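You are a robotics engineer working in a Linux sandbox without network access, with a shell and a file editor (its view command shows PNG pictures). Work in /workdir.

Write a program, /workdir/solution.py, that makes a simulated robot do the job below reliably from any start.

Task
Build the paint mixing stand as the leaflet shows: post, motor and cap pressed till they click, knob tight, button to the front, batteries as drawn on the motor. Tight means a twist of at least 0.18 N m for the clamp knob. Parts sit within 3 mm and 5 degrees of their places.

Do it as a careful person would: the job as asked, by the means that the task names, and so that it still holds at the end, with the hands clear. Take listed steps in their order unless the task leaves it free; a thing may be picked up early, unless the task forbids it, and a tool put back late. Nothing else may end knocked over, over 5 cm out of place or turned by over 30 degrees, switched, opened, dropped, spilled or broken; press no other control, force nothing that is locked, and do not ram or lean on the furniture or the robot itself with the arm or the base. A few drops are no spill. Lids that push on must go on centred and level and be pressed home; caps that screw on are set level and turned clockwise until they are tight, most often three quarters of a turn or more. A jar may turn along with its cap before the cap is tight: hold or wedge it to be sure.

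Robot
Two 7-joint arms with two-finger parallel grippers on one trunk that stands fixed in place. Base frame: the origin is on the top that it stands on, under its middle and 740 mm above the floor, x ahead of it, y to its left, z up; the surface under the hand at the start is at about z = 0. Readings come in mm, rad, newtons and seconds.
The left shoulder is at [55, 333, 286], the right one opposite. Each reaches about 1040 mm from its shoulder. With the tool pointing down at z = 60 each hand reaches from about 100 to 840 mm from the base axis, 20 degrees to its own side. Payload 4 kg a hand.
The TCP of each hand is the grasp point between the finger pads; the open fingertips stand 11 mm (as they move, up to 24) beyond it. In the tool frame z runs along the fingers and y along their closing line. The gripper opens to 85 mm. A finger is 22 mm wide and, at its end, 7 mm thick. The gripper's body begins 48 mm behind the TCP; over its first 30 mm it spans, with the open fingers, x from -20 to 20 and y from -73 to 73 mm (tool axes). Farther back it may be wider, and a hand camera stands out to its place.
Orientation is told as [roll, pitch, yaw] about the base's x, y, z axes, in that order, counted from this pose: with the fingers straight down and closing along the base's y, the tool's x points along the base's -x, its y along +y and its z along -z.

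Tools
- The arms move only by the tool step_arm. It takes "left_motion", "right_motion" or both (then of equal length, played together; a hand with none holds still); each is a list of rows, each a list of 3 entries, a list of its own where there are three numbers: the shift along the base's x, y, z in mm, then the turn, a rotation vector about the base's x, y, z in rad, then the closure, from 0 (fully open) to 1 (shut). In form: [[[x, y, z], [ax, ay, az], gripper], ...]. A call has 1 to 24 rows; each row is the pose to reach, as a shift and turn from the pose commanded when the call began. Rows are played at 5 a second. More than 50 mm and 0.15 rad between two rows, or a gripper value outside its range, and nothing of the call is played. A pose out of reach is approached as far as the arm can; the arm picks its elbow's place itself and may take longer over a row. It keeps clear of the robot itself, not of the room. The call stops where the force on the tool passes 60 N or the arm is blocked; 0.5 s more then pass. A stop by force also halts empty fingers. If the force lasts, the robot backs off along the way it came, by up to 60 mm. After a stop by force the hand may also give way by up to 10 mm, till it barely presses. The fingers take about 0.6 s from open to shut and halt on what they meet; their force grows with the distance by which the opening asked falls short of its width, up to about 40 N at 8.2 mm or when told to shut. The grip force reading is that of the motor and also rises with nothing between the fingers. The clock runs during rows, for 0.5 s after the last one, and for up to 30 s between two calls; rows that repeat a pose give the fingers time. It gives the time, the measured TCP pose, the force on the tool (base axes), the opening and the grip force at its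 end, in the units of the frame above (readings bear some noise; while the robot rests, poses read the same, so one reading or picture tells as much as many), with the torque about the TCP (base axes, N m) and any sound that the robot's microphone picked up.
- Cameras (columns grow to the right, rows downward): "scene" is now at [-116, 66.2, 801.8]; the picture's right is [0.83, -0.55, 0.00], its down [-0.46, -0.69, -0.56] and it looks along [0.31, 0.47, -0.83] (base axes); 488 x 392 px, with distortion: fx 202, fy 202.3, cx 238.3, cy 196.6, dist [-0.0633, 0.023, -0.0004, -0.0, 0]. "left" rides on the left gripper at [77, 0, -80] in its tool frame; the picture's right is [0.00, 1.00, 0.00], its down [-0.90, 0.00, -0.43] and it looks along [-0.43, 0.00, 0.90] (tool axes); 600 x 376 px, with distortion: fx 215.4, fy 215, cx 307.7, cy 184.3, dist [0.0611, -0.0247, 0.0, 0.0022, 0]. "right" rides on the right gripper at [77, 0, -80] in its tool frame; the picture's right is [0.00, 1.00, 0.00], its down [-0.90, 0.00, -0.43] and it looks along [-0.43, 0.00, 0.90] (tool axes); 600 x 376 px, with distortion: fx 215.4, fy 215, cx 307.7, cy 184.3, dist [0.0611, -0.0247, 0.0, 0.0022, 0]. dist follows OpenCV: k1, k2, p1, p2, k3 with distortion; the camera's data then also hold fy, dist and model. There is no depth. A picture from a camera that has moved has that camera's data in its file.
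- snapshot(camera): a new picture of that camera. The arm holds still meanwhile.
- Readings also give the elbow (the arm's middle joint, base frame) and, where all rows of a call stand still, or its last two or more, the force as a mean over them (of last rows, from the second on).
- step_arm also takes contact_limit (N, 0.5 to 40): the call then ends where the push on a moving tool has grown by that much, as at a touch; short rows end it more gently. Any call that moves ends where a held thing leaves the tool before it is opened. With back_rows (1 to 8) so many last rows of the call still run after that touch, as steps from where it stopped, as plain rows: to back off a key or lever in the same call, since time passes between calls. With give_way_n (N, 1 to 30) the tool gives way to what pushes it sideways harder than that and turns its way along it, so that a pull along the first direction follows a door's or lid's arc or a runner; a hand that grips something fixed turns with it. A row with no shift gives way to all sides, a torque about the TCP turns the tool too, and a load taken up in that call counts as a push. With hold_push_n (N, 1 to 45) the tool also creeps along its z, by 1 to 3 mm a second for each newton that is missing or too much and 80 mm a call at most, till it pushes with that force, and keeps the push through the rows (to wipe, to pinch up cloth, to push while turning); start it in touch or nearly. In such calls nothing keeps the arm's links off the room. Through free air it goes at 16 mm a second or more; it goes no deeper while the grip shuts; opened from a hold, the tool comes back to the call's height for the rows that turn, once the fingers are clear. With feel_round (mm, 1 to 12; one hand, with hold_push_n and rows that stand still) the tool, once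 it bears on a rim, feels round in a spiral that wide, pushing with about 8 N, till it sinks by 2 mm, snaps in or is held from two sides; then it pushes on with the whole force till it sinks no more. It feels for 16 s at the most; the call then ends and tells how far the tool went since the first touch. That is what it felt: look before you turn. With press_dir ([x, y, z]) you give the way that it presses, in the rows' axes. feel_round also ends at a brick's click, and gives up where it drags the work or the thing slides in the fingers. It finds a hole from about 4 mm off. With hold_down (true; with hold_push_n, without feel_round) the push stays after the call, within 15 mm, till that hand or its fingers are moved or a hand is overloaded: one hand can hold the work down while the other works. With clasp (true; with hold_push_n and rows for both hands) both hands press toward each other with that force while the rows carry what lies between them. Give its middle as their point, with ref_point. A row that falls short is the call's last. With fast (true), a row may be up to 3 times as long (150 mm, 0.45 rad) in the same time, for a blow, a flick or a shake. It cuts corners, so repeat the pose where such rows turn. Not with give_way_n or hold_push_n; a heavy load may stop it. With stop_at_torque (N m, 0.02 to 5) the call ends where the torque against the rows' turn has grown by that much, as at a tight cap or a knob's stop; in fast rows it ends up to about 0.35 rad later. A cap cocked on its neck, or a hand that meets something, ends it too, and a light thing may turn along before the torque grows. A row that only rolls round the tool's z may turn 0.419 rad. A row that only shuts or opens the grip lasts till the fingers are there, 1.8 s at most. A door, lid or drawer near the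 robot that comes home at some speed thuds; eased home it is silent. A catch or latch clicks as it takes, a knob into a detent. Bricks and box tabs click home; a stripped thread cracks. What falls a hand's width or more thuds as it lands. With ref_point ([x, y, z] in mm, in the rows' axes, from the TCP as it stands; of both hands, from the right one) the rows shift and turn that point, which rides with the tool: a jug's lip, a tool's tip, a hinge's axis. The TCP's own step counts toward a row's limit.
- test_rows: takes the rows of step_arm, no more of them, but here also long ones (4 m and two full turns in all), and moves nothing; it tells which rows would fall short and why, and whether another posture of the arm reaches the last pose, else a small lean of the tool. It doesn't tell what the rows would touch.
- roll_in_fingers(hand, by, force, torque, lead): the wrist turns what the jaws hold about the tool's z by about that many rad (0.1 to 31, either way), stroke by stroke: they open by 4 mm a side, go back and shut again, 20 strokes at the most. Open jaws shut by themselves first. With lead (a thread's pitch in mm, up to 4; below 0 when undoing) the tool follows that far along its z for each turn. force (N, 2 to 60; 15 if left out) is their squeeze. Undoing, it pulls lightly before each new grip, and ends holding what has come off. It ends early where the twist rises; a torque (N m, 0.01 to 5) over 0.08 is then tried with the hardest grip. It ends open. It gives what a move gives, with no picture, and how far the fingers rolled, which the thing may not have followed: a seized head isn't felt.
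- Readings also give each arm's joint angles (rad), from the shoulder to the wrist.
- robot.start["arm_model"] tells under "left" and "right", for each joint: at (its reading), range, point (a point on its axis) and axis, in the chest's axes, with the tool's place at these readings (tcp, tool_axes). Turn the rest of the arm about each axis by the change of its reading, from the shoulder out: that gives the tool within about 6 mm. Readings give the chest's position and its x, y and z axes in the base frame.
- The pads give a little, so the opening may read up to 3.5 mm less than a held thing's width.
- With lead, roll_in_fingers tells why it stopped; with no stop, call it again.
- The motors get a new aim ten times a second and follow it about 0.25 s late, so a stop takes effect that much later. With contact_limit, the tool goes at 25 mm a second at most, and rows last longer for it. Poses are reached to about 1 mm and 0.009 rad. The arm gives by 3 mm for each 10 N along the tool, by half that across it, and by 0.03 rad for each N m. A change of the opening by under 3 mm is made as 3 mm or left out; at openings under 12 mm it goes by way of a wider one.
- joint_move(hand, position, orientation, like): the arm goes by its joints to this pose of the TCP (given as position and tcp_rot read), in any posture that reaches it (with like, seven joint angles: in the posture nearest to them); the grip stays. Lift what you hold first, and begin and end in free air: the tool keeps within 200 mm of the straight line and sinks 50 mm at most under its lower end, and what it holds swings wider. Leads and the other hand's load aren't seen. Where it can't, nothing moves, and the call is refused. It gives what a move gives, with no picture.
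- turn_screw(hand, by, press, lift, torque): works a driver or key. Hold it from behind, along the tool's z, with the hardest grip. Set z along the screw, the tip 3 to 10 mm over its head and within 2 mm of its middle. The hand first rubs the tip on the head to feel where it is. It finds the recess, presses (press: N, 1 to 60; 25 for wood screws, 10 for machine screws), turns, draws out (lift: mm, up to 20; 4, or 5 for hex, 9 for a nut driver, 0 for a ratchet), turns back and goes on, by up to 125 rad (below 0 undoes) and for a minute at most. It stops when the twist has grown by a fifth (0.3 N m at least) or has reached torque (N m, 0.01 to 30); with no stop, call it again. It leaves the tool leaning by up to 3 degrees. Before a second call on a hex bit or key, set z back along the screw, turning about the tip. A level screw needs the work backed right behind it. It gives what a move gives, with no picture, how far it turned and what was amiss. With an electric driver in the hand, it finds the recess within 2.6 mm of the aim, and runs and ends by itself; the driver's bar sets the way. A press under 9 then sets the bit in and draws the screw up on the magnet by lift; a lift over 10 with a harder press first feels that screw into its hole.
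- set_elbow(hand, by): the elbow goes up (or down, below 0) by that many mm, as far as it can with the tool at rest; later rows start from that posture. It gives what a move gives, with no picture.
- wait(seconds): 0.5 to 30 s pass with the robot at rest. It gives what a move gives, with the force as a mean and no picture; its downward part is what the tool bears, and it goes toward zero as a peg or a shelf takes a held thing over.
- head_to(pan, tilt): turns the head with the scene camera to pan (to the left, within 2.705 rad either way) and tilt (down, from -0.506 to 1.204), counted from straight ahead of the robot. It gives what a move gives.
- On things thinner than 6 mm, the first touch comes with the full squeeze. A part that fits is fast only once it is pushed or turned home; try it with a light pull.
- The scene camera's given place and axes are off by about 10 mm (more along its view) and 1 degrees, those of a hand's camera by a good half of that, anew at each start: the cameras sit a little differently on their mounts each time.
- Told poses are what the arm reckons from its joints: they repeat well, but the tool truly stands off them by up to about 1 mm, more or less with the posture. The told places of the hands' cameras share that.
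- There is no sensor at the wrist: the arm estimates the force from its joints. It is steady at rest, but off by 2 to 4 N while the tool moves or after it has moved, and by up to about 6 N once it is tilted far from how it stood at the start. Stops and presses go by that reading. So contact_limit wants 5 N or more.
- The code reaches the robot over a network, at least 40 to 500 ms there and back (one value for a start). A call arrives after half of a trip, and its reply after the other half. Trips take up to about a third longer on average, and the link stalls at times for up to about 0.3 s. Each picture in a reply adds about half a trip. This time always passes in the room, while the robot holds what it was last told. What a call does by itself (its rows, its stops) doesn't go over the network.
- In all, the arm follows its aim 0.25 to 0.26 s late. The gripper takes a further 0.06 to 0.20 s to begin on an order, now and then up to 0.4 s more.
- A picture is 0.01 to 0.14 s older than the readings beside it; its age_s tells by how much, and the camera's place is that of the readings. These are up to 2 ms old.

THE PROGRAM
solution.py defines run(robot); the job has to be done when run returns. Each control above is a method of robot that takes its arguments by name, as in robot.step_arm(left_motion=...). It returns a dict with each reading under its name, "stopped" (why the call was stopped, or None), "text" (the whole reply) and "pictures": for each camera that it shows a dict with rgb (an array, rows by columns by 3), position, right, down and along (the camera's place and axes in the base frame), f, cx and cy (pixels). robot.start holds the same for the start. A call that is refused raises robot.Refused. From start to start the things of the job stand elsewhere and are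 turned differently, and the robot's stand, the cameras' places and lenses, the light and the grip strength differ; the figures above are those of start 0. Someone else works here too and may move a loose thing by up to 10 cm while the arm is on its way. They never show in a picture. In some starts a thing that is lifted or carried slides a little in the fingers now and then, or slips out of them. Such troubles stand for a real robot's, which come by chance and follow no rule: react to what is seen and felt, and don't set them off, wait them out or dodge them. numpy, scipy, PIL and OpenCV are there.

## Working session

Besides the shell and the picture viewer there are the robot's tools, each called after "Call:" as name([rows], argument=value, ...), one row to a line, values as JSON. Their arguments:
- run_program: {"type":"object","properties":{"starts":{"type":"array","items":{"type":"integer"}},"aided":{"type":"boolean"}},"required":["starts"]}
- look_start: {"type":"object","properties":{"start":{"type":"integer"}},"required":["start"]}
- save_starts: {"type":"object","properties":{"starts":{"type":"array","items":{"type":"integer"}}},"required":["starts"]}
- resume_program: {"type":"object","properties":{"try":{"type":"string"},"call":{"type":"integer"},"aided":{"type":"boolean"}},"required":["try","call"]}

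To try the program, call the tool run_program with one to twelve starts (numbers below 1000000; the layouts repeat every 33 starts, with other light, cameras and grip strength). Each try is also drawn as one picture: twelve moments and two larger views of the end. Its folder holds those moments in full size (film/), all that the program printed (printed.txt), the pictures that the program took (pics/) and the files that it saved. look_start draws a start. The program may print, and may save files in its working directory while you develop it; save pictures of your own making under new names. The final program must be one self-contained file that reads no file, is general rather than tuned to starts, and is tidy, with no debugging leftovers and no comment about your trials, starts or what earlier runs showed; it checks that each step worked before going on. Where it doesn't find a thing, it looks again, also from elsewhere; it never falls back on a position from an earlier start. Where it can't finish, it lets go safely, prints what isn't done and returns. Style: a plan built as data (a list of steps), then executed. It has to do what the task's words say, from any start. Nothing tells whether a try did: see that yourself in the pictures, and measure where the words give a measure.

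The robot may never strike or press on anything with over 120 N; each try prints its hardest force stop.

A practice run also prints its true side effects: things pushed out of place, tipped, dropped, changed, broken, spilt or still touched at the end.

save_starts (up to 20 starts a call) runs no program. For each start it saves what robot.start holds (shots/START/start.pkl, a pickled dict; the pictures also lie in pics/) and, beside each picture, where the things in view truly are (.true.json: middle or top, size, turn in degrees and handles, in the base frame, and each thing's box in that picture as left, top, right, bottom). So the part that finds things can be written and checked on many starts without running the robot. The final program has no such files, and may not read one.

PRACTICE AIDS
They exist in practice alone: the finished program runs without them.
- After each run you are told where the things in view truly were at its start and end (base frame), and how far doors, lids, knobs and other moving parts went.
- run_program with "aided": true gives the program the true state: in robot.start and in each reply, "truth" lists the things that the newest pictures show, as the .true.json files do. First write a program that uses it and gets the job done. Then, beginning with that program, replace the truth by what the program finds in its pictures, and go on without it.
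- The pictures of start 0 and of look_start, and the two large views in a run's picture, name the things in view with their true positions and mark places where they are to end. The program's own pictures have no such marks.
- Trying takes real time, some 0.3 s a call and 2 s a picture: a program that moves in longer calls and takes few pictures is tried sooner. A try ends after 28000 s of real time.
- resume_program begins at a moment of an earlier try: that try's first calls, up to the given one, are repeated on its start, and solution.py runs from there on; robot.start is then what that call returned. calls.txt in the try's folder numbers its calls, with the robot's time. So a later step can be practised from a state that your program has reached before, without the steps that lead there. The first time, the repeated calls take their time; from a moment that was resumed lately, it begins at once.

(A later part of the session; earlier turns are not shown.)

Call:
run_program(starts=[51,52,53,54,55,56,57,58], aided=true)

```text
start 51: the program ran to its end; ended at 1081 s after 471 calls; force stops 0; side effects: none; picture: runs/024_start51/film.png
truly, at the start (base frame, mm): green mixing beaker middle [186.0, 271.0, 39.0], turned 157.0 degrees; mixer arm middle [129.0, 509.0, 10.0], turned 75.0 degrees; long whisk middle [339.0, 198.0, 101.0], turned -93.0 degrees; red-tipped battery middle [435.0, 471.0, 25.0], turned -50.0 degrees; red-tipped battery middle [342.0, 250.0, 31.0], turned -93.0 degrees; square post middle [387.0, 620.0, 68.0], turned -73.0 degrees; clamp knob middle [236.0, 671.0, 10.0], turned -53.0 degrees; mixer motor middle [251.0, 574.0, 19.0], turned -26.0 degrees; battery cap middle [221.0, 192.0, 12.0], turned -114.0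 degrees; orange spinner arm middle [335.0, 60.0, 13.0], turned 0.0 degrees; blue spinner arm middle [335.0, -5.0, 13.0], turned 0.0 degrees; mixer leaflet middle [572.0, 389.0, 133.0], turned -90.0 degrees; whisk holder middle [341.0, 245.0, 74.0], turned -93.0 degrees; mixer stand base middle [295.0, 424.0, 24.0], turned -90.0 degrees; canvas peg middle [185.0, 60.0, 15.0], turned -90.0 degrees; canvas peg middle [185.0, 5.0, 15.0], turned -90.0 degrees
truly, at the end (base frame, mm): green mixing beaker middle [296.0, 386.0, 57.0], turned 154.0 degrees; mixer arm middle [295.0, 435.0, 138.0], turned -91.0 degrees; square post middle [295.0, 485.0, 86.0], turned 0.0 degrees; clamp knob middle [295.0, 485.0, 152.0], turned -91.0 degrees; mixer motor middle [293.0, 385.0, 194.0], turned -91.0 degrees; battery cap middle [294.0, 385.0, 249.0], turned -91.0 degrees; square canvas middle [345.0, -365.0, 43.0], turned -90.0 degrees; canvas rest middle [345.0, -365.0, 18.0], turned -90.0 degrees
beaker: a move was stopped: stopped in row 8 (right hand): the held thing left the tool; the commanded pose is now the measured one
arm: the arm is not in its seat
The paint mixing stand is built.

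start 52: the program ran to its end; ended at 1047 s after 355 calls; force stops 0; side effects: none; picture: runs/024_start52/film.png
truly, at the start (base frame, mm): green mixing beaker middle [117.0, 52.0, 39.0], turned 165.0 degrees; mixer arm middle [135.0, 205.0, 10.0], turned -102.0 degrees; long whisk middle [369.0, -154.0, 101.0], turned -67.0 degrees; red-tipped battery middle [147.0, -16.0, 25.0], turned 117.0 degrees; red-tipped battery middle [348.0, -107.0, 31.0], turned -67.0 degrees; square post middle [388.0, 354.0, 14.0], turned -137.0 degrees; clamp knob middle [218.0, 338.0, 10.0], turned -140.0 degrees; mixer motor middle [259.0, 260.0, 19.0], turned 78.0 degrees; battery cap middle [195.0, -118.0, 12.0], turned -6.0 degrees; mixer leaflet middle [567.0, 59.0, 133.0], turned -86.0 degrees; whisk holder middle [350.0, -111.0, 74.0], turned -67.0 degrees; mixer stand base middle [295.0, 125.0, 24.0], turned -90.0 degrees; orange spinner arm middle [335.0, -240.0, 13.0], turned 0.0 degrees; blue spinner arm middle [335.0, -305.0, 13.0], turned 0.0 degrees; spinner leaflet middle [569.0, -440.0, 133.0], turned -90.0 degrees; canvas peg middle [185.0, -240.0, 15.0], turned -90.0 degrees
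truly, at the end (base frame, mm): green mixing beaker middle [296.0, 85.0, 57.0], turned 8.0 degrees; mixer arm middle [295.0, 135.0, 138.0], turned -90.0 degrees; long whisk middle [295.0, 85.0, 101.0], turned -105.0 degrees; square post middle [295.0, 185.0, 86.0], turned -90.0 degrees; clamp knob middle [295.0, 185.0, 152.0], turned -149.0 degrees; mixer motor middle [294.0, 85.0, 194.0], turned -90.0 degrees; battery cap middle [295.0, 85.0, 249.0], turned -90.0 degrees; square canvas middle [345.0, -665.0, 43.0], turned -90.0 degrees; canvas rest middle [345.0, -665.0, 18.0], turned -90.0 degrees; slotted hub middle [200.0, -525.0, 15.0], turned -90.0 degrees; spinner base middle [310.0, -440.0, 40.0], turned -90.0 degrees; spinner leaflet middle [569.0, -440.0, 133.0], turned -90.0 degrees; thumb nut middle [185.0, -440.0, 7.0], turned -90.0 degrees
The paint mixing stand is built.

start 53: the program ran to its end; ended at 904 s after 367 calls; force stops 0; side effects: none; picture: runs/024_start53/film.png
truly, at the start (base frame, mm): green mixing beaker middle [402.0, 406.0, 39.0], turned -90.0 degrees; mixer arm middle [76.0, 497.0, 10.0], turned -17.0 degrees; long whisk middle [318.0, 37.0, 101.0], turned -109.0 degrees; red-tipped battery middle [184.0, 300.0, 25.0], turned 31.0 degrees; red-tipped battery middle [335.0, 86.0, 31.0], turned -109.0 degrees; square post middle [456.0, 526.0, 68.0], turned -71.0 degrees; clamp knob middle [388.0, 575.0, 10.0], turned -98.0 degrees; mixer motor middle [196.0, 463.0, 51.0], turned -91.0 degrees; battery cap middle [115.0, 88.0, 12.0], turned 130.0 degrees; whisk holder middle [333.0, 81.0, 74.0], turned -109.0 degrees; orange spinner arm middle [335.0, -40.0, 13.0], turned 0.0 degrees; blue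 spinner arm middle [335.0, -105.0, 13.0], turned 0.0 degrees; canvas peg middle [185.0, -40.0, 15.0], turned -90.0 degrees; mixer leaflet middle [567.0, 268.0, 133.0], turned -85.0 degrees; canvas peg middle [185.0, -95.0, 15.0], turned -90.0 degrees; mixer stand base middle [295.0, 324.0, 24.0], turned -90.0 degrees
truly, at the end (base frame, mm): green mixing beaker middle [297.0, 285.0, 57.0], turned -170.0 degrees; mixer arm middle [294.0, 335.0, 138.0], turned -90.0 degrees; square post middle [295.0, 385.0, 86.0], turned 180.0 degrees; clamp knob middle [295.0, 385.0, 152.0], turned -119.0 degrees; mixer motor middle [293.0, 285.0, 194.0], turned -91.0 degrees; battery cap middle [294.0, 285.0, 249.0], turned -91.0 degrees; square canvas middle [345.0, -465.0, 43.0], turned -90.0 degrees; canvas rest middle [345.0, -465.0, 18.0], turned -90.0 degrees
motor: a move was stopped: stopped in row 16 (left hand): the held thing left the tool; the commanded pose is now the measured one
The paint mixing stand is built.

start 54: the program ran to its end; ended at 995 s after 460 calls; force stops 0; side effects: spilled 49 ml or g; something was spilt; picture: runs/024_start54/film.png
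truly, at the start (base frame, mm): green mixing beaker middle [160.0, 37.0, 39.0], turned -59.0 degrees; mixer arm middle [104.0, 207.0, 10.0], turned -10.0 degrees; long whisk middle [348.0, -111.0, 101.0], turned -96.0 degrees; red-tipped battery middle [237.0, -203.0, 25.0], turned 14.0 degrees; red-tipped battery middle [353.0, -59.0, 31.0], turned -96.0 degrees; square post middle [367.0, 364.0, 14.0], turned 56.0 degrees; clamp knob middle [359.0, 277.0, 10.0], turned -46.0 degrees; mixer motor middle [241.0, 303.0, 19.0], turned 78.0 degrees; battery cap middle [129.0, -52.0, 12.0], turned -46.0 degrees; mixer leaflet middle [568.0, 183.0, 133.0], turned -91.0 degrees; whisk holder middle [353.0, -64.0, 74.0], turned -96.0 degrees; mixer stand base middle [295.0, 124.0, 24.0], turned -90.0 degrees; orange spinner arm middle [335.0, -240.0, 13.0], turned 0.0 degrees; blue spinner arm middle [335.0, -305.0, 13.0], turned 0.0 degrees; canvas peg middle [185.0, -240.0, 15.0], turned -90.0 degrees
truly, at the end (base frame, mm): green mixing beaker middle [280.0, -34.0, 27.0], turned 178.0 degrees; mixer arm middle [104.0, 207.0, 10.0], turned -10.0 degrees; long whisk middle [348.0, -111.0, 101.0], turned -96.0 degrees; red-tipped battery middle [237.0, -203.0, 25.0], turned 14.0 degrees; red-tipped battery middle [353.0, -59.0, 31.0], turned -96.0 degrees; square post middle [295.0, 185.0, 86.0], turned -90.0 degrees; clamp knob middle [359.0, 277.0, 10.0], turned -46.0 degrees; mixer motor middle [241.0, 303.0, 19.0], turned 78.0 degrees; battery cap middle [129.0, -52.0, 12.0], turned -46.0 degrees; square canvas middle [345.0, -665.0, 43.0], turned -90.0 degrees; canvas rest middle [345.0, -665.0, 18.0], turned -90.0 degrees; slotted hub middle [200.0, -525.0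, 15.0], turned -90.0 degrees; spinner base middle [310.0, -440.0, 40.0], turned -90.0 degrees; spinner leaflet middle [569.0, -440.0, 133.0], turned -90.0 degrees; thumb nut middle [185.0, -440.0, 7.0], turned -90.0 degrees
beaker: the beaker has slipped out
beaker: the beaker is not to be seen
beaker: the beaker is not to be seen
beaker: the beaker is not to be seen
Not done: beaker, arm, knob, whisk, motor, left battery, right battery, cap

start 55: the program ran to its end; ended at 884 s after 350 calls; force stops 0; side effects: none; picture: runs/024_start55/film.png
truly, at the start (base frame, mm): green mixing beaker middle [400.0, 130.0, 39.0], turned 86.0 degrees; mixer arm middle [134.0, 185.0, 10.0], turned -95.0 degrees; long whisk middle [327.0, -137.0, 101.0], turned -102.0 degrees; red-tipped battery middle [316.0, 281.0, 25.0], turned -168.0 degrees; red-tipped battery middle [338.0, -86.0, 31.0], turned -102.0 degrees; square post middle [402.0, 283.0, 68.0], turned -126.0 degrees; clamp knob middle [349.0, 369.0, 10.0], turned -92.0 degrees; mixer motor middle [244.0, 281.0, 51.0], turned -85.0 degrees; battery cap middle [131.0, -83.0, 12.0], turned 113.0 degrees; mixer leaflet middle [549.0, 91.0, 133.0], turned -89.0 degrees; whisk holder middle [337.0, -91.0, 74.0], turned -102.0 degrees; mixer stand base middle [295.0, 124.0, 24.0], turned -90.0 degrees; orange spinner arm middle [335.0, -240.0, 13.0], turned 0.0 degrees; blue spinner arm middle [335.0, -305.0, 13.0], turned 0.0 degrees
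truly, at the end (base frame, mm): green mixing beaker middle [296.0, 85.0, 57.0], turned 67.0 degrees; mixer arm middle [295.0, 135.0, 138.0], turned -91.0 degrees; long whisk middle [294.0, 86.0, 101.0], turned 92.0 degrees; square post middle [295.0, 185.0, 86.0], turned -180.0 degrees; clamp knob middle [295.0, 185.0, 152.0], turned -156.0 degrees; mixer motor middle [293.0, 85.0, 194.0], turned -91.0 degrees; battery cap middle [294.0, 85.0, 249.0], turned 89.0 degrees; square canvas middle [345.0, -665.0, 43.0], turned -90.0 degrees; canvas rest middle [345.0, -665.0, 18.0], turned -90.0 degrees; slotted hub middle [200.0, -525.0, 15.0], turned -90.0 degrees; spinner base middle [310.0, -440.0, 40.0], turned -90.0 degrees; spinner leaflet middle [569.0, -440.0, 133.0], turned -90.0 degrees; thumb nut middle [185.0, -440.0, 7.0], turned -90.0 degrees
cap: a move was stopped: stopped in row 12 (left hand): the held thing left the tool; the commanded pose is now the measured one
The paint mixing stand is built.

start 56: the program ran to its end; ended at 1149 s after 309 calls; force stops 0; side effects: none; picture: runs/024_start56/film.png
truly, at the start (base frame, mm): green mixing beaker middle [44.0, -100.0, 39.0], turned 83.0 degrees; mixer arm middle [31.0, 190.0, 10.0], turned -122.0 degrees; long whisk middle [270.0, -120.0, 101.0], turned -86.0 degrees; red-tipped battery middle [267.0, -68.0, 31.0], turned -86.0 degrees; square post middle [345.0, 241.0, 68.0], turned -70.0 degrees; clamp knob middle [265.0, 339.0, 10.0], turned -52.0 degrees; mixer motor middle [163.0, 280.0, 51.0], turned -77.0 degrees; battery cap middle [129.0, -119.0, 12.0], turned -140.0 degrees; mixer leaflet middle [497.0, 20.0, 133.0], turned -87.0 degrees; whisk holder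 middle [267.0, -73.0, 74.0], turned -86.0 degrees; orange spinner arm middle [285.0, -240.0, 13.0], turned 0.0 degrees; blue spinner arm middle [285.0, -305.0, 13.0], turned 0.0 degrees; spinner leaflet middle [519.0, -440.0, 133.0], turned -90.0 degrees; mixer stand base middle [245.0, 125.0, 24.0], turned -90.0 degrees; canvas peg middle [135.0, -240.0, 15.0], turned -90.0 degrees; canvas peg middle [135.0, -295.0, 15.0], turned -90.0 degrees
truly, at the end (base frame, mm): green mixing beaker middle [246.0, 85.0, 57.0], turned -178.0 degrees; mixer arm middle [-47.0, 201.0, 10.0], turned -124.0 degrees; long whisk middle [270.0, -120.0, 101.0], turned -86.0 degrees; red-tipped battery middle [24.0, 80.0, 25.0], turned 91.0 degrees; red-tipped battery middle [267.0, -68.0, 31.0], turned -86.0 degrees; square post middle [245.0, 185.0, 86.0], turned 0.0 degrees; clamp knob middle [265.0, 339.0, 10.0], turned -52.0 degrees; mixer motor middle [163.0, 280.0, 51.0], turned -77.0 degrees; battery cap middle [129.0, -119.0, 12.0], turned -140.0 degrees; square canvas middle [295.0, -665.0, 43.0], turned -90.0 degrees; canvas rest middle [295.0, -665.0, 18.0], turned -90.0 degrees; spinner leaflet middle [519.0, -440.0, 133.0], turned -90.0 degrees; spinner base middle [260.0, -440.0, 40.0], turned -90.0 degrees; slotted hub middle [150.0, -525.0, 15.0], turned -90.0 degrees
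arm: the arm has been moved
arm: there is no way to bring the arm to its place
arm: there is no way to bring the arm to its place
arm: there is no way to bring the arm to its place
arm: there is no way to bring the arm to its place
arm: there is no way to bring the arm to its place
arm: there is no way to bring the arm to its place
arm: there is no way to bring the arm to its place
arm: there is no way to bring the arm to its place
arm: there is no way to bring the arm to its place
arm: there is no way to bring the arm to its place
arm: there is no way to bring the arm to its place
arm: there is no way to bring the arm to its place
arm: there is no way to bring the arm to its place
arm: there is no way to bring the arm to its place
arm: there is no way to bring the arm to its place
Not done: arm, knob, whisk, motor, left battery, right battery, cap

start 57: the program ran to its end; ended at 938 s after 365 calls; force stops 0; side effects: none; picture: runs/024_start57/film.png
truly, at the start (base frame, mm): green mixing beaker middle [158.0, -35.0, 39.0], turned -139.0 degrees; mixer arm middle [218.0, 314.0, 10.0], turned -61.0 degrees; long whisk middle [373.0, -114.0, 101.0], turned -94.0 degrees; red-tipped battery middle [384.0, 198.0, 25.0], turned -80.0 degrees; red-tipped battery middle [376.0, -62.0, 31.0], turned -94.0 degrees; square post middle [432.0, 385.0, 14.0], turned -40.0 degrees; clamp knob middle [326.0, 375.0, 10.0], turned 172.0 degrees; mixer motor middle [337.0, 274.0, 19.0], turned 24.0 degrees; battery cap middle [303.0, -76.0, 12.0], turned 87.0 degrees; mixer leaflet middle [545.0, 92.0, 133.0], turned -91.0 degrees; whisk holder middle [376.0, -67.0, 74.0], turned -94.0 degrees; mixer stand base middle [295.0, 124.0, 24.0],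 turned -90.0 degrees; orange spinner arm middle [335.0, -240.0, 13.0], turned 0.0 degrees; blue spinner arm middle [335.0, -305.0, 13.0], turned 0.0 degrees; canvas peg middle [185.0, -240.0, 15.0], turned -90.0 degrees
truly, at the end (base frame, mm): green mixing beaker middle [296.0, 85.0, 57.0], turned -114.0 degrees; mixer arm middle [295.0, 135.0, 138.0], turned -90.0 degrees; long whisk middle [296.0, 85.0, 101.0], turned -105.0 degrees; square post middle [295.0, 185.0, 86.0], turned -90.0 degrees; clamp knob middle [295.0, 185.0, 152.0], turned 21.0 degrees; mixer motor middle [294.0, 85.0, 194.0], turned -90.0 degrees; battery cap middle [295.0, 85.0, 249.0], turned 90.0 degrees; square canvas middle [345.0, -665.0, 43.0], turned -90.0 degrees; canvas rest middle [345.0, -665.0, 18.0], turned -90.0 degrees; slotted hub middle [200.0, -525.0, 15.0], turned -90.0 degrees; spinner base middle [310.0, -440.0, 40.0], turned -90.0 degrees; spinner leaflet middle [569.0, -440.0, 133.0], turned -90.0 degrees; thumb nut middle [185.0, -440.0, 7.0], turned -90.0 degrees
The paint mixing stand is built.

start 58: the program ran to its end; ended at 960 s after 375 calls; force stops 0; side effects: none; picture: runs/024_start58/film.png
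truly, at the start (base frame, mm): green mixing beaker middle [216.0, -38.0, 39.0], turned 25.0 degrees; mixer arm middle [125.0, 193.0, 10.0], turned -71.0 degrees; long whisk middle [323.0, -111.0, 101.0], turned -95.0 degrees; red-tipped battery middle [394.0, 46.0, 25.0], turned 35.0 degrees; red-tipped battery middle [327.0, -59.0, 31.0], turned -95.0 degrees; square post middle [366.0, 380.0, 68.0], turned -107.0 degrees; clamp knob middle [215.0, 380.0, 10.0], turned -108.0 degrees; mixer motor middle [275.0, 282.0, 19.0], turned 63.0 degrees; battery cap middle [102.0, -30.0, 12.0], turned -117.0 degrees; whisk holder middle [327.0, -64.0, 74.0], turned -95.0 degrees; orange spinner arm middle [335.0, -240.0, 13.0], turned 0.0 degrees; mixer leaflet middle [580.0, 150.0, 133.0], turned -91.0 degrees; blue spinner arm middle [335.0, -305.0, 13.0], turned 0.0 degrees; mixer stand base middle [295.0, 124.0, 24.0], turned -90.0 degrees; canvas peg middle [185.0, -240.0, 15.0], turned -90.0 degrees; spinner leaflet middle [569.0, -440.0, 133.0], turned -90.0 degrees
truly, at the end (base frame, mm): green mixing beaker middle [295.0, 85.0, 57.0], turned 40.0 degrees; mixer arm middle [295.0, 135.0, 138.0], turned -91.0 degrees; square post middle [295.0, 185.0, 86.0], turned 180.0 degrees; clamp knob middle [295.0, 185.0, 152.0], turned -80.0 degrees; mixer motor middle [293.0, 85.0, 194.0], turned -90.0 degrees; battery cap middle [294.0, 85.0, 249.0], turned 90.0 degrees; square canvas middle [345.0, -665.0, 43.0], turned -90.0 degrees; canvas rest middle [345.0, -665.0, 18.0], turned -90.0 degrees; slotted hub middle [200.0, -525.0, 15.0], turned -90.0 degrees; spinner base middle [310.0, -440.0, 40.0], turned -90.0 degrees; spinner leaflet middle [569.0, -440.0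, 133.0], turned -90.0 degrees; thumb nut middle [185.0, -440.0, 7.0], turned -90.0 degrees
The paint mixing stand is built.
```

```bash
cd /workdir; sed -n '/CHECKPOINT beaker/,/slipped out/p' runs/024_start54/log.txt | cut -c1-240; echo; sed -n '/CHECKPOINT beaker/,/CHECKPOINT arm/p' runs/024_start51/log.txt | cut -c1-240
```

```text
CHECKPOINT beaker 82 cpu 53
PLAN beaker  r0/0:3.3 1s
#83 t213 step_ r 4  [295.  103.3 197.3] [ -0.2 -57.2  89.8] F [ 1.  -0.1 -3. ] w 34.0 0.1
#84 t217 step_ r 17  [ 96.2  80.2 188.2] [ -39.9   -8.4 -138.5] F [ 0.6  3.1 -0.4] w 71.2 0.0
#85 t222 step_ r 20  [160.   36.8 146.2] [  0.2  -0.2 -29.9] F [ 1.5 -1.1  1. ] w 71.2 0.0
  [27] SEE beaker [160.5  36.4  39. ] y-29.9 l0.0 0.81/59 0.80/60 TRUE [160.0, 37.0, 39.0] -59.0 0 0.0
#87 t224 step_ r 3 {'contact_limit': 9} [160.2  36.2 101.7] [  0.2  -0.2 -29.9] F [ 2.4 -0.6  0.8] w 71.2 0.1
  [28] SEE beaker [160.3  36.7  39. ] y-29.9 l0.0 0.81/76 0.81/75 TRUE [160.0, 37.0, 39.0] -59.0 0 0.0
#89 t226 step_ r 3 {'contact_limit': 9} [160.4  37.   71.3] [  0.2  -0.2 -29.9] F [ 0.7 -1.2  0.7] w 71.2 0.1
#90 t227 step_ r 2  [160.6  37.3  71.8] [  0.    0.3 -29.9] F [1.5 0.  0.8] w 56.4 9.4
#91 t228 step_ r 3  [160.9  37.1 101.6] [  0.    0.3 -29.9] F [ 0.3  0.1 -2. ] w 56.4 9.5
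  [29] HELD beaker [161.1  37.4  68.3] y-30.1 l0.1 0.88 0.81 0.80 0.88 0.88 slid [-0.   0.3  0.5] [-0.1 -0.4  0.2] TRUE [160.0, 38.0, 69.0] -59.0 0 30.0
#93 t233 step_ r 16  [199.4  51.1 282.9] [ -0.1   0.  -84.7] F [ 1.1 -0.8 -1.4] w 56.4 9.8
#94 t236 step_ r 16  [240.   58.5 299.5] [   0.3    0.1 -140.1] F [ 0.5 -0.7 -2.8] w 55.6 8.6
#95 t240 step_ r 16  [295.   84.4 120.1] [  0.    0.4 165.1] F [ 1.2 -1.  -1.4] w 55.6 9.1
#96 t241 step_ r 3  [294.2  84.1 133.2] [ -0.1   0.4 165.1] F [ 0.5 -0.1 -2.9] w 55.6 8.4
#97 t243 step_ r 4  [283.8  46.  133.4] [ -0.2   0.4 165.1] F [ 1.3  0.6 -1.9] w 55.6 8.6
  [30] HELD beaker [283.7  45.7 100.1] y165.0 l0.0 slid [-0.   0.3  0.5] [-0.1 -0.4  0.2] 
PRINT beaker: the beaker has slipped out

CHECKPOINT beaker 81 cpu 55
PLAN beaker  r15/15:2.9 1s
#82 t217 step_ l 9  [151.1 689.2 389.6] [ -0.3  -0.1 -47.2] F [ 0.4 -1.  -0.2] w 85.0 0.1
#83 t221 step_ r 13  [ 451.6 -147.2  349.5] [   2.4    1.8 -102.8] F [-0.7 -0.7  0.9] w 71.0 0.0
#84 t225 step_ r 18  [178.6 249.6 147.5] [  -0.1   15.1 -108.3] F [-1.3 -0.6  0.6] w 71.0 0.0
  [27] SEE beaker [184.7 270.3  39. ] y-107.9 l0.0 0.71/46 0.70/46 TRUE [186.0, 271.0, 39.0] 157.0 0 0.0
#86 t228 step_ r 3 {'contact_limit': 9} [181.8 259.5 104.1] [  -0.2   15.  -107.8] F [-0.9 -1.2  2.2] w 71.0 0.1
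  [28] SEE beaker [184.3 270.3  39. ] y-108.0 l0.0 0.74/52 0.73/52 TRUE [186.0, 271.0, 39.0] 157.0 0 0.0
#88 t230 step_ r 3 {'contact_limit': 9} [183.5 267.3  75.7] [  -0.2   15.  -107.8] F [ 0.1 -0.8  0.8] w 71.0 0.0
#89 t231 step_ r 2  [183.5 267.3  76. ] [  -0.1   15.1 -107.8] F [-0.2 -0.8  1.7] w 57.0 8.0
#90 t232 step_ r 3  [183.5 267.5 105.7] [  -0.2   15.1 -107.9] F [-1.5  0.  -1.1] w 57.0 7.7
  [29] HELD beaker [184.2 270.4  63.6] y-107.9 l0.7 0.68 0.67 0.76 0.68 0.80 slid [-2.  -0.1  5.5] [-0.   0.6  0. ] TRUE [185.0, 271.0, 68.0] 156.0 0 29.0
#92 t235 step_ r 10  [271.2 367.3 124. ] [   0.1   14.1 -106.3] F [-1.5 -0.9  1. ] w 53.5 0.1 stopped in row 8 (right hand): the held thing left the tool; the commanded pose is now the measured one
#93 t236 step_ r 2  [271.2 367.2 124.2] [   0.1   14.2 -106.2] F [-0.7  0.1  0.7] w 71.8 0.0
#94 t238 step_ r 5  [266.1 349.7 197.4] [   0.1   14.2 -106.2] F [-1.   0.5 -0.7] w 71.8 0.0
PRINT beaker: a move was stopped: stopped in row 8 (right hand): the held thing left the tool; the commanded pose is now the measured one
#95 t240 joint r   [265.8 350.1 197.7] [   0.2   14.  -106.3] F [-1.  -0.2  0.1] w 71.8 0.1
#96 t242 step_ r 4  [258.6 320.9 175.1] [  -0.1   18.4 -120. ] F [-1.1  0.2  2. ] w 85.0 0.1
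#98 t247 step_ r 20  [313.5 355.9 192.3] [  0.1 -27.9 119.8] F [-1.1 -1.3  0.4] w 85.0 0.1
#100 t252 step_ r 22  [303.6 347.4 175.9] [  1.7  20.5 -90.2] F [-0.2 -0.7  0.2] w 85.0 0.0
#101 t257 step_ r 22  [278.3 355.7 192.5] [ -0.3 -28.1  60.4] F [-0.5  0.8 -0.2] w 85.0 0.0
#102 t259 joint r   [278.5 355.5 192.3] [  0.  -28.2  60.2] F [-0.8  0.4  0.7] w 85.0 0.1
  [32] STAND 3 0.68 base [-0.5  2.  -0.1] l0.0/0 post [-0.4  1.  -0.1] l0.1/0
  [32] SITS beaker 0.22/150 [ 0.7 -0.7  0.6] [ 1.  -0.1 -0.4] TRUE [244.0, 343.0, 57.0] 157.0 0 18.0
  [32] SITS beaker 0.23/161 [1.  0.  2.9] [ 1.8  0.3 -0.2] TRUE [244.0, 343.0, 57.0] 157.0 0 18.0
  [32] SITS beaker 0.26/168 [ 1.3 -0.9  5.8] [-1.  -4.7  0. ] TRUE [244.0, 343.0, 57.0] 157.0 0 18.0
#104 t264 step_ r 18  [317.1 291.9 317. ] [ -0.2  18.3 -60.1] F [-1.3 -0.3  0.8] w 85.0 0.1
#106 t268 step_ r 14  [324.5 279.6 310.9] [ -23.2   -0.6 -149.8] F [-0.9 -1.8  1. ] w 85.0 0.1
#107 t272 step_ r 14  [333.8 262.4 303.4] [  0.  -27.8 119.7] F [-1.9 -1.   1.4] w 85.0 0.1
#108 t274 joint r   [333.9 262.8 303.7] [  0.4 -28.  119.7] F [-1.  -0.6  0.8] w 85.0 0.1
#110 t276 step_ r 6  [272.1 245.5 302.7] [ -0.4 -28.   90.2] F [-1.6 -0.6  1.3] w 85.0 0.0
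#112 t278 step_ r 4  [271.5 308.4 326. ] [  0.  -13.9  90.3] F [-1.1 -0.5  1.5] w 85.0 0.1
#114 t281 step_ r 9  [237.5 355.2 169.3] [ -0.4 -13.8 120. ] F [-1.8 -0.3  3.1] w 85.0 0.0
#116 t283 step_ r 6  [220.1 304.2 320.2] [ -0.3 -14.  119.9] F [-1.3  0.   1. ] w 85.0 0.1
#117 t288 step_ r 18  [208.1 242.6 327.9] [  -0.1   -0.1 -119.8] F [-0.4  0.8  1.4] w 85.0 0.0
#118 t290 step_ r 6  [224.  310.7 163.4] [  -0.1   -0.1 -119.9] F [-0.8  0.2  2.5] w 85.0 0.0
#120 t295 step_ r 20  [232.3 289.5 319.1] [ -0.1 -27.8 150.1] F [-1.9 -0.8  0.4] w 85.0 0.0
#121 t297 step_ r 6  [257.4 337.1 169. ] [  0.2 -28.1 150. ] F [-2.1 -1.9  1.6] w 85.0 0.0
#123 t300 step_ r 10  [244.5 328.8 169.2] [ -0.1 -28.1  90.1] F [-1.8 -0.7  1.1] w 85.0 0.1
WORLD base [294.5 426.   24. ] y-90.1 l0.0 | leaflet [570.9 389.2 131.3] y-90.3 l0.0 | holder [340.9 245.4  74. ] y-92.8 l0.0 | arm [129.2 509.7  10.2] y75.4 l0.0 | motor [251.2 574.5  19.9] y-26.2 l99.2 | post [294.6 486.   86.2] y-90.1 l0
PLAN beaker  r15/15:2.9 0s
#125 t306 step_ r 13  [235.6 328.  164.4] [-21.3  -1.8 174.2] F [-1.9 -1.7  1.8] w 71.0 0.0
#126 t309 step_ r 13  [238.9 322.5 165.5] [  -0.1   15.2 -103.4] F [-0.3 -2.1  1.8] w 71.0 0.1
  [41] SEE beaker [244.7 344.1  57. ] y-103.5 l0.0 0.77/46 0.77/46 TRUE [244.0, 343.0, 57.0] 157.0 0 18.0
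#128 t312 step_ r 3 {'contact_limit': 9} [241.6 333.5 122. ] [  -0.1   15.2 -103.5] F [-1.4  0.4  2.1] w 71.0 0.0
  [42] SEE beaker [245.  343.7  57. ] y-103.6 l0.0 0.65/52 0.64/52 TRUE [244.0, 343.0, 57.0] 157.0 0 18.0
#130 t314 step_ r 3 {'contact_limit': 9} [244.8 341.   94. ] [   0.2   14.8 -103.9] F [-1.3 -0.8  1.5] w 71.0 0.0
#131 t315 step_ r 2  [244.1 341.2  94. ] [   0.1   14.9 -103.8] F [-0.5 -0.4  0.3] w 56.7 9.0
#132 t316 step_ r 3  [243.9 341.  124.1] [   0.1   14.9 -103.8] F [ 0.6 -0.6 -0.6] w 56.7 8.5
  [43] HELD beaker [244.4 343.7  89.2] y-103.8 l0.9 0.82 0.76 0.76 0.82 0.82 slid [ 0.6 -0.3 -1.3] [-0.  -0.8  0. ] TRUE [245.0, 342.0, 87.0] 156.0 0 48.0
#134 t319 step_ r 5  [293.6 382.7 121.5] [   0.1   15.9 -105.2] F [-0.4 -0.4  0.3] w 56.7 8.5
#135 t320 step_ r 3  [294.  383.  134.9] [   0.1   15.9 -105.2] F [-1.  -0.5 -1.6] w 56.7 8.1
#136 t322 step_ r 4  [332.6 371.7 135. ] [  -0.2   15.6 -105.2] F [-1.3 -1.6  1.4] w 56.7 8.1
  [44] HELD beaker [332.9 374.7  99.9] y-105.2 l0.3 0.82 0.81 0.80 0.83 0.83 slid [ 0.4 -0.4 -1.1] [-0.  -0.8  0.1] TRUE [334.0, 373.0, 98.0] 155.0 1 58.0
#138 t324 step_ r 6  [255.7 393.5 134.6] [  -0.1   15.6 -105.2] F [-1.1  0.4 -1.2] w 56.7 8.7
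  [45] HELD beaker [256.3 396.4  97.5] y-105.1 l0.3 0.80 0.78 0.72 0.82 0.83 slid [-0.1 -0.1  0.8] [-0.  -0.9 -0.1] TRUE [257.0, 395.0, 97.0] 155.0 1 58.0
  [45] STAND 2 0.72 base [-0.4  1.9 -0.2] l0.0/0 post [-0.5  0.7 -0.2] l0.1/0
#140 t326 step_ r 7  [293.8 382.2 109.2] [   0.1   15.9 -105.1] F [-1.4  0.   0.2] w 56.7 8.6
  [46] HELD beaker [294.6 385.3  72.2] y-105.0 l0.1 0.83 0.80 0.78 0.83 0.80 slid [ 0.  -0.1  0.7] [ 0.  -0.9 -0.1] TRUE [295.0, 384.0, 72.0] 155.0 1 33.0
  [46] STAND 3 0.74 base [-0.3  1.7 -0.1] l0.0/0 post [-0.4  0.6 -0.2] l0.3/0
#142 t328 step_ r 3  [293.6 382.6 104.8] [   0.1   16.  -105.1] F [-1.4 -0.4  1.4] w 56.7 8.4
#143 t330 step_ r 6 {'contact_limit': 6} [293.9 383.   96.8] [   0.1   15.9 -105.1] F [-0.3  1.3  1.2] w 56.7 8.8
#144 t331 step_ r 4 {'contact_limit': 6} [294.  383.4  94.1] [   0.1   16.  -105. ] F [-1.2  0.8  3.5] w 56.7 8.6
  hold_on beaker proud 0.1 off [0.3 0.9]
  enter beaker proud 0.1 off [0.3 0.9]
#145 t333 step_ r 2  [293.8 382.3  93. ] [   0.1   16.  -105. ] F [ 0.  -0.9  0.7] w 71.0 0.1
#146 t334 step_ r 5  [288.4 362.1 165.1] [   0.1   16.  -105.1] F [-1.8  0.4  0.5] w 71.0 0.0
  [47] SITS beaker 0.77/47 [0.4 0.  0.2] [-0.3  0.6 -0.1] TRUE [296.0, 385.0, 57.0] 154.0 0 18.0
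CHECKPOINT arm 147 cpu 64
```

```bash
cd /workdir && cat src/h_plan.py
```

```text
# ----------------------------------------------------------------------------
# Planning: paths, places to look from, grips
# ----------------------------------------------------------------------------

LEAST_SLACK, LEAST_ROOM = 0.1, 1.5
APPROACHES = ((7.0, False), (7.0, True), (4.0, False), (4.0, True))
STAND_OFF = 75.0
LEVELS, OVERHEAD = (0, 120, 200, 260, 330, 400, 470), 200
ASIDES = ((0, 0), (70, 0), (-70, 0), (0, 70), (0, -70), (60, 60), (60, -60))
PARKING = {'left': (150, 690, 390), 'right': (320, -600, 390)}


@dataclass
class Hold:
    """A pose of the tool at a part, with the opening to come or go with and the pose to come from or go to."""
    tool: np.ndarray
    opening: float
    stand_off: np.ndarray


@dataclass
class Carry:
    """One hand's way with a part, from picking it up to putting it down."""
    hand: Hand
    grip: Grip
    pick: Hold
    place: Hold
    merit: float

    @property
    def goal(self):
        return self.place.tool @ inverse(self.grip.tool)


def stand_off(tool, upward, distance):
    return raised(tool, distance) if upward else tool @ shift(z=-distance)


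def hold_at(tool, width, approach):
    finger_gap, upward = APPROACHES[approach]
    return Hold(tool, width + 2 * finger_gap, stand_off(tool, upward, STAND_OFF))


def height_to_clear(world, kind, T):
    """How far a part at pose T has to rise to be clear of what it stands in or among."""
    heights = np.arange(30, 181, 10)
    room = kind.cloud.clearance(np.array([raised(T, h) for h in heights]), world.distance, 15)
    return float(heights[np.argmax(room >= min(12, room.max()))])


class Reach:
    """What one hand can do in a world, the other hand being parked or in the posture given."""

    def __init__(self, hand, other, world, posture=None):
        self.hand, self.chain = hand, hand.chain
        self.world = world.among(other.chain.spheres(parked(other) if posture is None else posture))

    def slack(self, tools):
        q, reached = self.chain.postures(tools)
        return q, np.where(reached, self.chain.slack(q), -1.0)

    def room(self, tools, q, opening, load=None, enough=12.0):
        """The least clearance of the gripper, the arm and the load (a kind and its grasp) at each tool pose."""
        least = gripper_cloud(round(min(opening, FULL_OPENING))).clearance(tools, self.world.distance, enough)
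        links = self.chain.links(q)
        away = self.world.distance(links[:, 2:].reshape(-1, 3), LINK_RADIUS + enough, TRUNK)
        least = np.minimum(least, away.reshape(len(q), -1).min(1) - LINK_RADIUS)
        hand = HAND_SPHERES[:, :3] @ tools[:, :3, :3].transpose(0, 2, 1) + tools[:, None, :3, 3]
        own = np.linalg.norm(hand[:, :, None] - links[:, None, :5], axis=-1) - HAND_SPHERES[:, 3:] - LINK_RADIUS
        least = np.minimum(least, own.min((1, 2)) + 10)
        if load:
            least = np.minimum(least, load[0].cloud.clearance(tools @ load[1], self.world.distance, enough))
        return least

    def allows(self, tools, opening, load=None, room=LEAST_ROOM):
        """Whether the hand reaches all these poses with some room to spare."""
        q, slack = self.slack(tools)
        return slack.min() > 0.05 and self.room(tools, q, opening, load).min() > room

    def rise(self, start, level, aside):
        """Poses from start, after a step aside, up to a level as far as the arm can; a stretched arm draws in."""
        step = line(start, shift(*aside) @ start) if any(aside) else start[None]
        tools = np.array([raised(step[-1], h) for h in np.arange(0, max(level - start[2, 3], 0) + 1, 15)])
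        wrist = wrist_of(tools) - self.chain.shoulder
        reach = max(np.linalg.norm(wrist[0]), 690)
        allowed = np.sqrt(np.maximum(reach ** 2 - wrist[:, 2] ** 2, 0)) / np.linalg.norm(wrist[:, :2], axis=1)
        tools[:, :2, 3] -= wrist[:, :2] * np.maximum(1 - allowed, 0)[:, None]
        tools = np.concatenate([step[:-1], tools])
        q, slack = self.slack(tools)
        fine = (slack >= min(slack[0], 0.15) - 0.03) & (np.abs(q - q[0]).max(1) < 2)
        count = max(int(np.cumprod(fine).sum()), 1)
        return tools[:count], q[:count]

    def way_up(self, start, level, opening, load, asides):
        """The rise from start that ends with the most room, or None if each would touch something."""
        best, best_room = None, -np.inf
        for aside in asides:
            tools, q = self.rise(start, level, aside)
            room = self.room(tools, q, opening, load, 25)
            if room.min() >= min(room[0], 6) - 2 and room[-1] > best_room + 3:
                best, best_room = (tools, q), room[-1]
            if best_room > 21:
                break
        return best

    def swings(self, A, B, qa, qb, level):
        """Ways from A to B by turning the joints evenly: straight, or by a high posture halfway."""
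        halfway = (qa + qb) / 2
        halfway[1:6] = 0.15, 0, 1.45, 0, 1.54
        for corners in ([qa, qb], [qa, halfway, qb]):
            q = np.concatenate([np.linspace(a, b, 2 + int(np.abs(a - b).max() / 0.05))[k > 0:]
                                for k, (a, b) in enumerate(zip(corners, corners[1:]))])
            tools = self.chain.forward(q)[0]
            tools[0], tools[-1] = A, B
            if level:
                tools = kept_level(tools)
                q, slack = self.slack(tools)
                if slack[1:-1].min(initial=1) < 0.05 or np.abs(np.diff(q, axis=0)).max() > 1:
                    continue
            yield tools, q

    def path(self, start, goal, opening, load=None, wrist=None, least=11.0):
        """Legs of poses that lead from start to goal clear of everything, or None.

        An empty hand goes over the tops of all loose things where it can, as they may have been moved."""
        lowest = 0 if load or gap(start, goal)[0] < 40 else OVERHEAD
        best, best_room = None, least - 3
        tried = set()
        for asides, level in itertools.product((ASIDES[:1], ASIDES), sorted(LEVELS, key=lambda level: level < lowest)):
            if best_room > 11 and asides is ASIDES:
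                break
            ways = [self.way_up(end, level, opening, load, asides) for end in (start, goal)]
            if None in ways:
                continue
            (up, qu), (down, qd) = ways
            if (up.tobytes(), down.tobytes()) in tried:
                continue
            tried.add((up.tobytes(), down.tobytes()))
            if wrist is not None:
                qu[:, 6] += np.rint((wrist - qu[0, 6]) / (2 * math.pi)) * 2 * math.pi
            for swing, q in self.swings(up[-1], down[-1], qu[-1], qd[-1], load and load[0].level):
                room = self.room(swing, q, opening, load, 25).min()
                if room > best_room + 3:
                    best, best_room = [up, swing, down[::-1]], room
                if best_room > 21:
                    return best
        return best

    def rate(self, kind, T, tools, widths):
        """How good each tool pose is for taking or leaving a part at T, and the best of the APPROACHES to it."""
        lift = height_to_clear(self.world, kind, T)
        merit, approach = np.full(len(tools), -np.inf), np.zeros(len(tools), int)
        slack, q = np.ones(len(tools)), np.zeros((len(tools), 7))

        def reachable(stage, at):
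            there, here = self.slack(stage[at])
            return np.where(np.abs(there - q[at]).max(1) < 2, here, -1)

        def narrowed(at, room, stages, opening):
            for stage in stages:
                if len(at):
                    room[at] = np.minimum(room[at], self.room(stage[at], q[at], opening))
                    at = at[room[at] > LEAST_ROOM]
            return at

        at = np.flatnonzero(tools[:, 2, 2] < 0.1)
        if len(at):
            q[at], slack[at] = self.slack(tools[at])
        for width in np.unique(widths[at]):
            room = np.full(len(tools), 12.0)
            stages = [tools, raised(tools, lift / 2), raised(tools, lift)]
            fine = narrowed(at[(widths[at] == width) & (slack[at] > LEAST_SLACK)], room, stages, width)
            if len(fine):
                slack[fine] = np.minimum(slack[fine], reachable(stages[-1], fine))
            for k, (finger_gap, upward) in enumerate(APPROACHES):
                stages = [stand_off(tools, upward, distance) for distance in (0, 15, 40, STAND_OFF)]
                wide, free = width + 2 * finger_gap, np.minimum(room, finger_gap + 3)
                left = fine[(slack[fine] > LEAST_SLACK) & (merit[fine] < 2.3)]
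                if upward:
                    left = left[tools[left, 2, 2] > -0.99]
                    for stage in stages[1:]:
                        left = left[gripper_cloud(round(wide)).clearance(
                            inverse(T) @ stage[left], lambda points, _: distance_to(kind.solids, points), 2) > 1]
                left = narrowed(left, free, stages, wide)
                if len(left):
                    least = np.minimum(slack[left], reachable(stages[-1], left))
                    value = (4 - 6 / (free[left] + 1) - 0.2 / (np.maximum(least, 0) + 0.05)
                             - 1.6 * np.abs(1 + tools[left, 2, 2]) ** 0.7 - 0.3 * upward)
                    better = (value > merit[left]) & (least > LEAST_SLACK)
                    merit[left[better]], approach[left[better]] = value[better], k
        return merit, approach


def vantages(point, distance):
    """Poses of the tool whose camera has a point in the clear part of its picture."""
    tools = np.array([tool_pose((0, 0, 0), yaw, pitch) for yaw in range(0, 360, 30) for pitch in (-28, -14, 0, 18)])
    cameras = tools @ CAMERA_MOUNT
    sights = unit(cameras[:, :3, 2] - 0.25 * cameras[:, :3, 1])
    tools[:, :3, 3] = point - distance * sights - cameras[:, :3, 3]
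    return tools, sights


def kept_level(tools):
    """The same path of the wrist, the tool only turning about the vertical."""
    turned = tools[:, :3, :3] @ tools[0, :3, :3].T
    yaw = np.unwrap(np.arctan2(turned[:, 1, 0] - turned[:, 0, 1], turned[:, 0, 0] + turned[:, 1, 1]))
    level = np.array([turn(Z, math.degrees(a)) @ tools[0] for a in yaw])
    rest = rotation_between(level[-1], tools[-1])
    level = np.array([nudge(np.r_[0, 0, 0, rest * t]) @ T for t, T in zip(np.linspace(0, 1, len(level)), level)])
    level[:, :3, 3] = wrist_of(tools) + level[:, :3, 2] * WRIST_BEHIND
    return level


def parked(hand):
    """The posture in which a hand waits, its wrist rolled as it is now."""
    q = hand.chain.postures(tool_pose(PARKING[hand.side], 90)[None])[0][0]
    q[6] = np.clip(hand.joints[6], -2.4, 2.4)
    return q


class Stop:
    """A part at rest in a world, and how well each hand and grip could hold it there."""

    def __init__(self, reaches, kind, T, wanted):
        self.reaches, self.kind, self.pose = reaches, kind, T
        self.tools = T @ kind.spins @ np.array([grip.tool for grip in kind.grips])[:, None]
        self.merit = np.full((len(reaches),) + self.tools.shape[:2], -np.inf)
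        self.approach = np.zeros(self.merit.shape, int)
        widths = np.array([grip.width for grip in kind.grips])
        for k, (reach, mine) in enumerate(zip(reaches, np.broadcast_to(wanted, self.merit.shape[:2]))):
            if mine.any():
                rated = reach.rate(kind, T, self.tools[mine].reshape(-1, 4, 4), np.repeat(widths[mine], kind.symmetry))
                self.merit[k, mine], self.approach[k, mine] = (a.reshape(-1, kind.symmetry) for a in rated)
        self.best = self.merit.max(2) - [grip.cost for grip in kind.grips]

    def holds(self, hand, grip, count=2):
        merit = self.merit[hand, grip]
        for spin in np.argsort(-merit)[:min(count, np.isfinite(merit).sum())]:
            yield hold_at(self.tools[grip, spin], self.kind.grips[grip].width, self.approach[hand, grip, spin])

    def lifted(self, hand, hold):
        return raised(hold.tool, height_to_clear(self.reaches[hand].world, self.kind, self.pose))

    def carry_to(self, other):
        """The best carry to the other stop for which there is a path, or None."""
        merits = weaker(self.best, other.best)
        for hand, k in leaders(merits, 3):
            reach, grip = other.reaches[hand], self.kind.grips[k]
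            for pick, place in itertools.product(self.holds(hand, k), other.holds(hand, k)):
                if reach.path(self.lifted(hand, pick), other.lifted(hand, place), grip.width, (self.kind, inverse(grip.tool))):
                    return Carry(reach.hand, grip, pick, place, merits[hand, k])
        return None


def weaker(a, b):
    """The merit of doing two things, one after the other."""
    return 0.8 * np.minimum(a, b) + 0.2 * np.maximum(a, b)


def leaders(merits, count):
    """The indexes of the highest finite merits."""
    return [np.unravel_index(index, merits.shape)
            for index in np.argsort(-merits.ravel())[:min(count, np.isfinite(merits).sum())]]


def reaches_in(hands, world):
    return [Reach(hand, other, world) for hand, other in (hands, hands[::-1])]


def ease_of_taking(hands, world, thing):
    """The merit of the best hold on a thing from which it can be carried off."""
    stop = Stop(reaches_in(hands, world.without(thing)), thing.kind, thing.pose, True)
    for hand, k in leaders(stop.best, 4):
        grip, away = thing.kind.grips[k], tool_pose(PARKING[hands[hand].side], 90)
        for hold in stop.holds(hand, k):
            if stop.reaches[hand].path(stop.lifted(hand, hold), away, grip.width, (thing.kind, inverse(grip.tool)), least=18):
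                return stop.best[hand, k]
    return -np.inf


def rests_between(kind, start, target):
    """Groups of rests by way of which a part can be turned from one pose to another, the last group first."""
    def like(T):
        return [rest for rest in kind.rests if ((rest @ kind.spins)[:, 2, :3] @ T[2, :3]).max() > 0.9]

    cosine = (start @ kind.spins)[:, 2, :3] @ target[2, :3]
    lying = [rest for rest in kind.rests if abs(rest[2, 2]) < 0.5]
    return list(filter(None, [like(target), lying if cosine.max() < -0.5 else [], like(start) if cosine.max() < 0.9 else []]))


def burden(merit):
    """What a carry costs: one for the lift itself, and more the less merit it has."""
    return 1 + 0.4 * np.maximum(3.3 - merit, 0) ** 2


def best_route(source, layers, ends, carries):
    """The cost and the carries of the best route from the source, by layers of stops, to one of the priced ends.

    The last layer comes first. Carries between stops are looked for only as they are needed, and are kept."""
    for _ in range(25 if ends else 0):
        costs, following = dict(ends), {}
        for layer in layers + [[source]]:
            ahead = list(costs)
            best, onward = np.array([stop.best for stop in ahead]), np.array(list(costs.values()))
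            for stop in layer:
                total = burden(weaker(stop.best, best).max((1, 2))) + onward
                total[[carries.get((stop, other), True) is None for other in ahead]] = np.inf
                if np.isfinite(total.min()):
                    costs[stop], following[stop] = total.min(), ahead[np.argmin(total)]
        route, stop = [], source
        while stop in following and all(route):
            way = stop, following[stop]
            if way not in carries:
                carries[way] = stop.carry_to(following[stop])
            route, stop = route + [carries[way]], following[stop]
        if all(route):
            return costs.get(source, np.inf), route
    return np.inf, []


def plan_carries(hands, world, thing, target, later=None, shunned=()):
    """The carries that bring a thing to its target, by way of free spots where it must; [] if there is no way.

    With later, a world to come, they end at a free spot from which one carry will do in that world."""
    kind = thing.kind
    now, then = (reaches_in(hands, each.without(thing)) for each in (world, later or world))
    source = Stop(now, kind, thing.pose, [[(hand, grip) not in shunned for grip in kind.grips] for hand in hands])
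    goal = Stop(then, kind, target, [grip.fits for grip in kind.grips])
    least = burden(source.best.max()) + burden(goal.best.max())
    if not np.isfinite(least):
        return []
    spots = world.plus(*(later.things if later else ())).without(thing).free_spots(8)
    groups = [[shift(*spot) @ turn(Z, yaw) @ rest for spot in spots for rest in rests
               for yaw in range(0, 360 // kind.symmetry if abs(rest[2, 2]) > 0.99 else 360, 30)]
              for rests in rests_between(kind, thing.pose, target)]
    layers, ends, carries = [], {goal: 0.0}, {}
    if later:
        merits = [(T, weaker(Stop(then, kind, T, np.isfinite(goal.best)).best, goal.best).max()) for T in groups.pop(0)]
        ends = {Stop(now, kind, T, True): burden(merit) for T, merit in merits if np.isfinite(merit)}
    cost, route = best_route(source, layers, ends, carries)
    for poses in groups:
        if cost < least + 1.5 * (len(layers) + bool(later)):
            break
        layers.append([Stop(now, kind, T, True) for T in poses])
        cost, route = best_route(source, layers, ends, carries)
    return route
```

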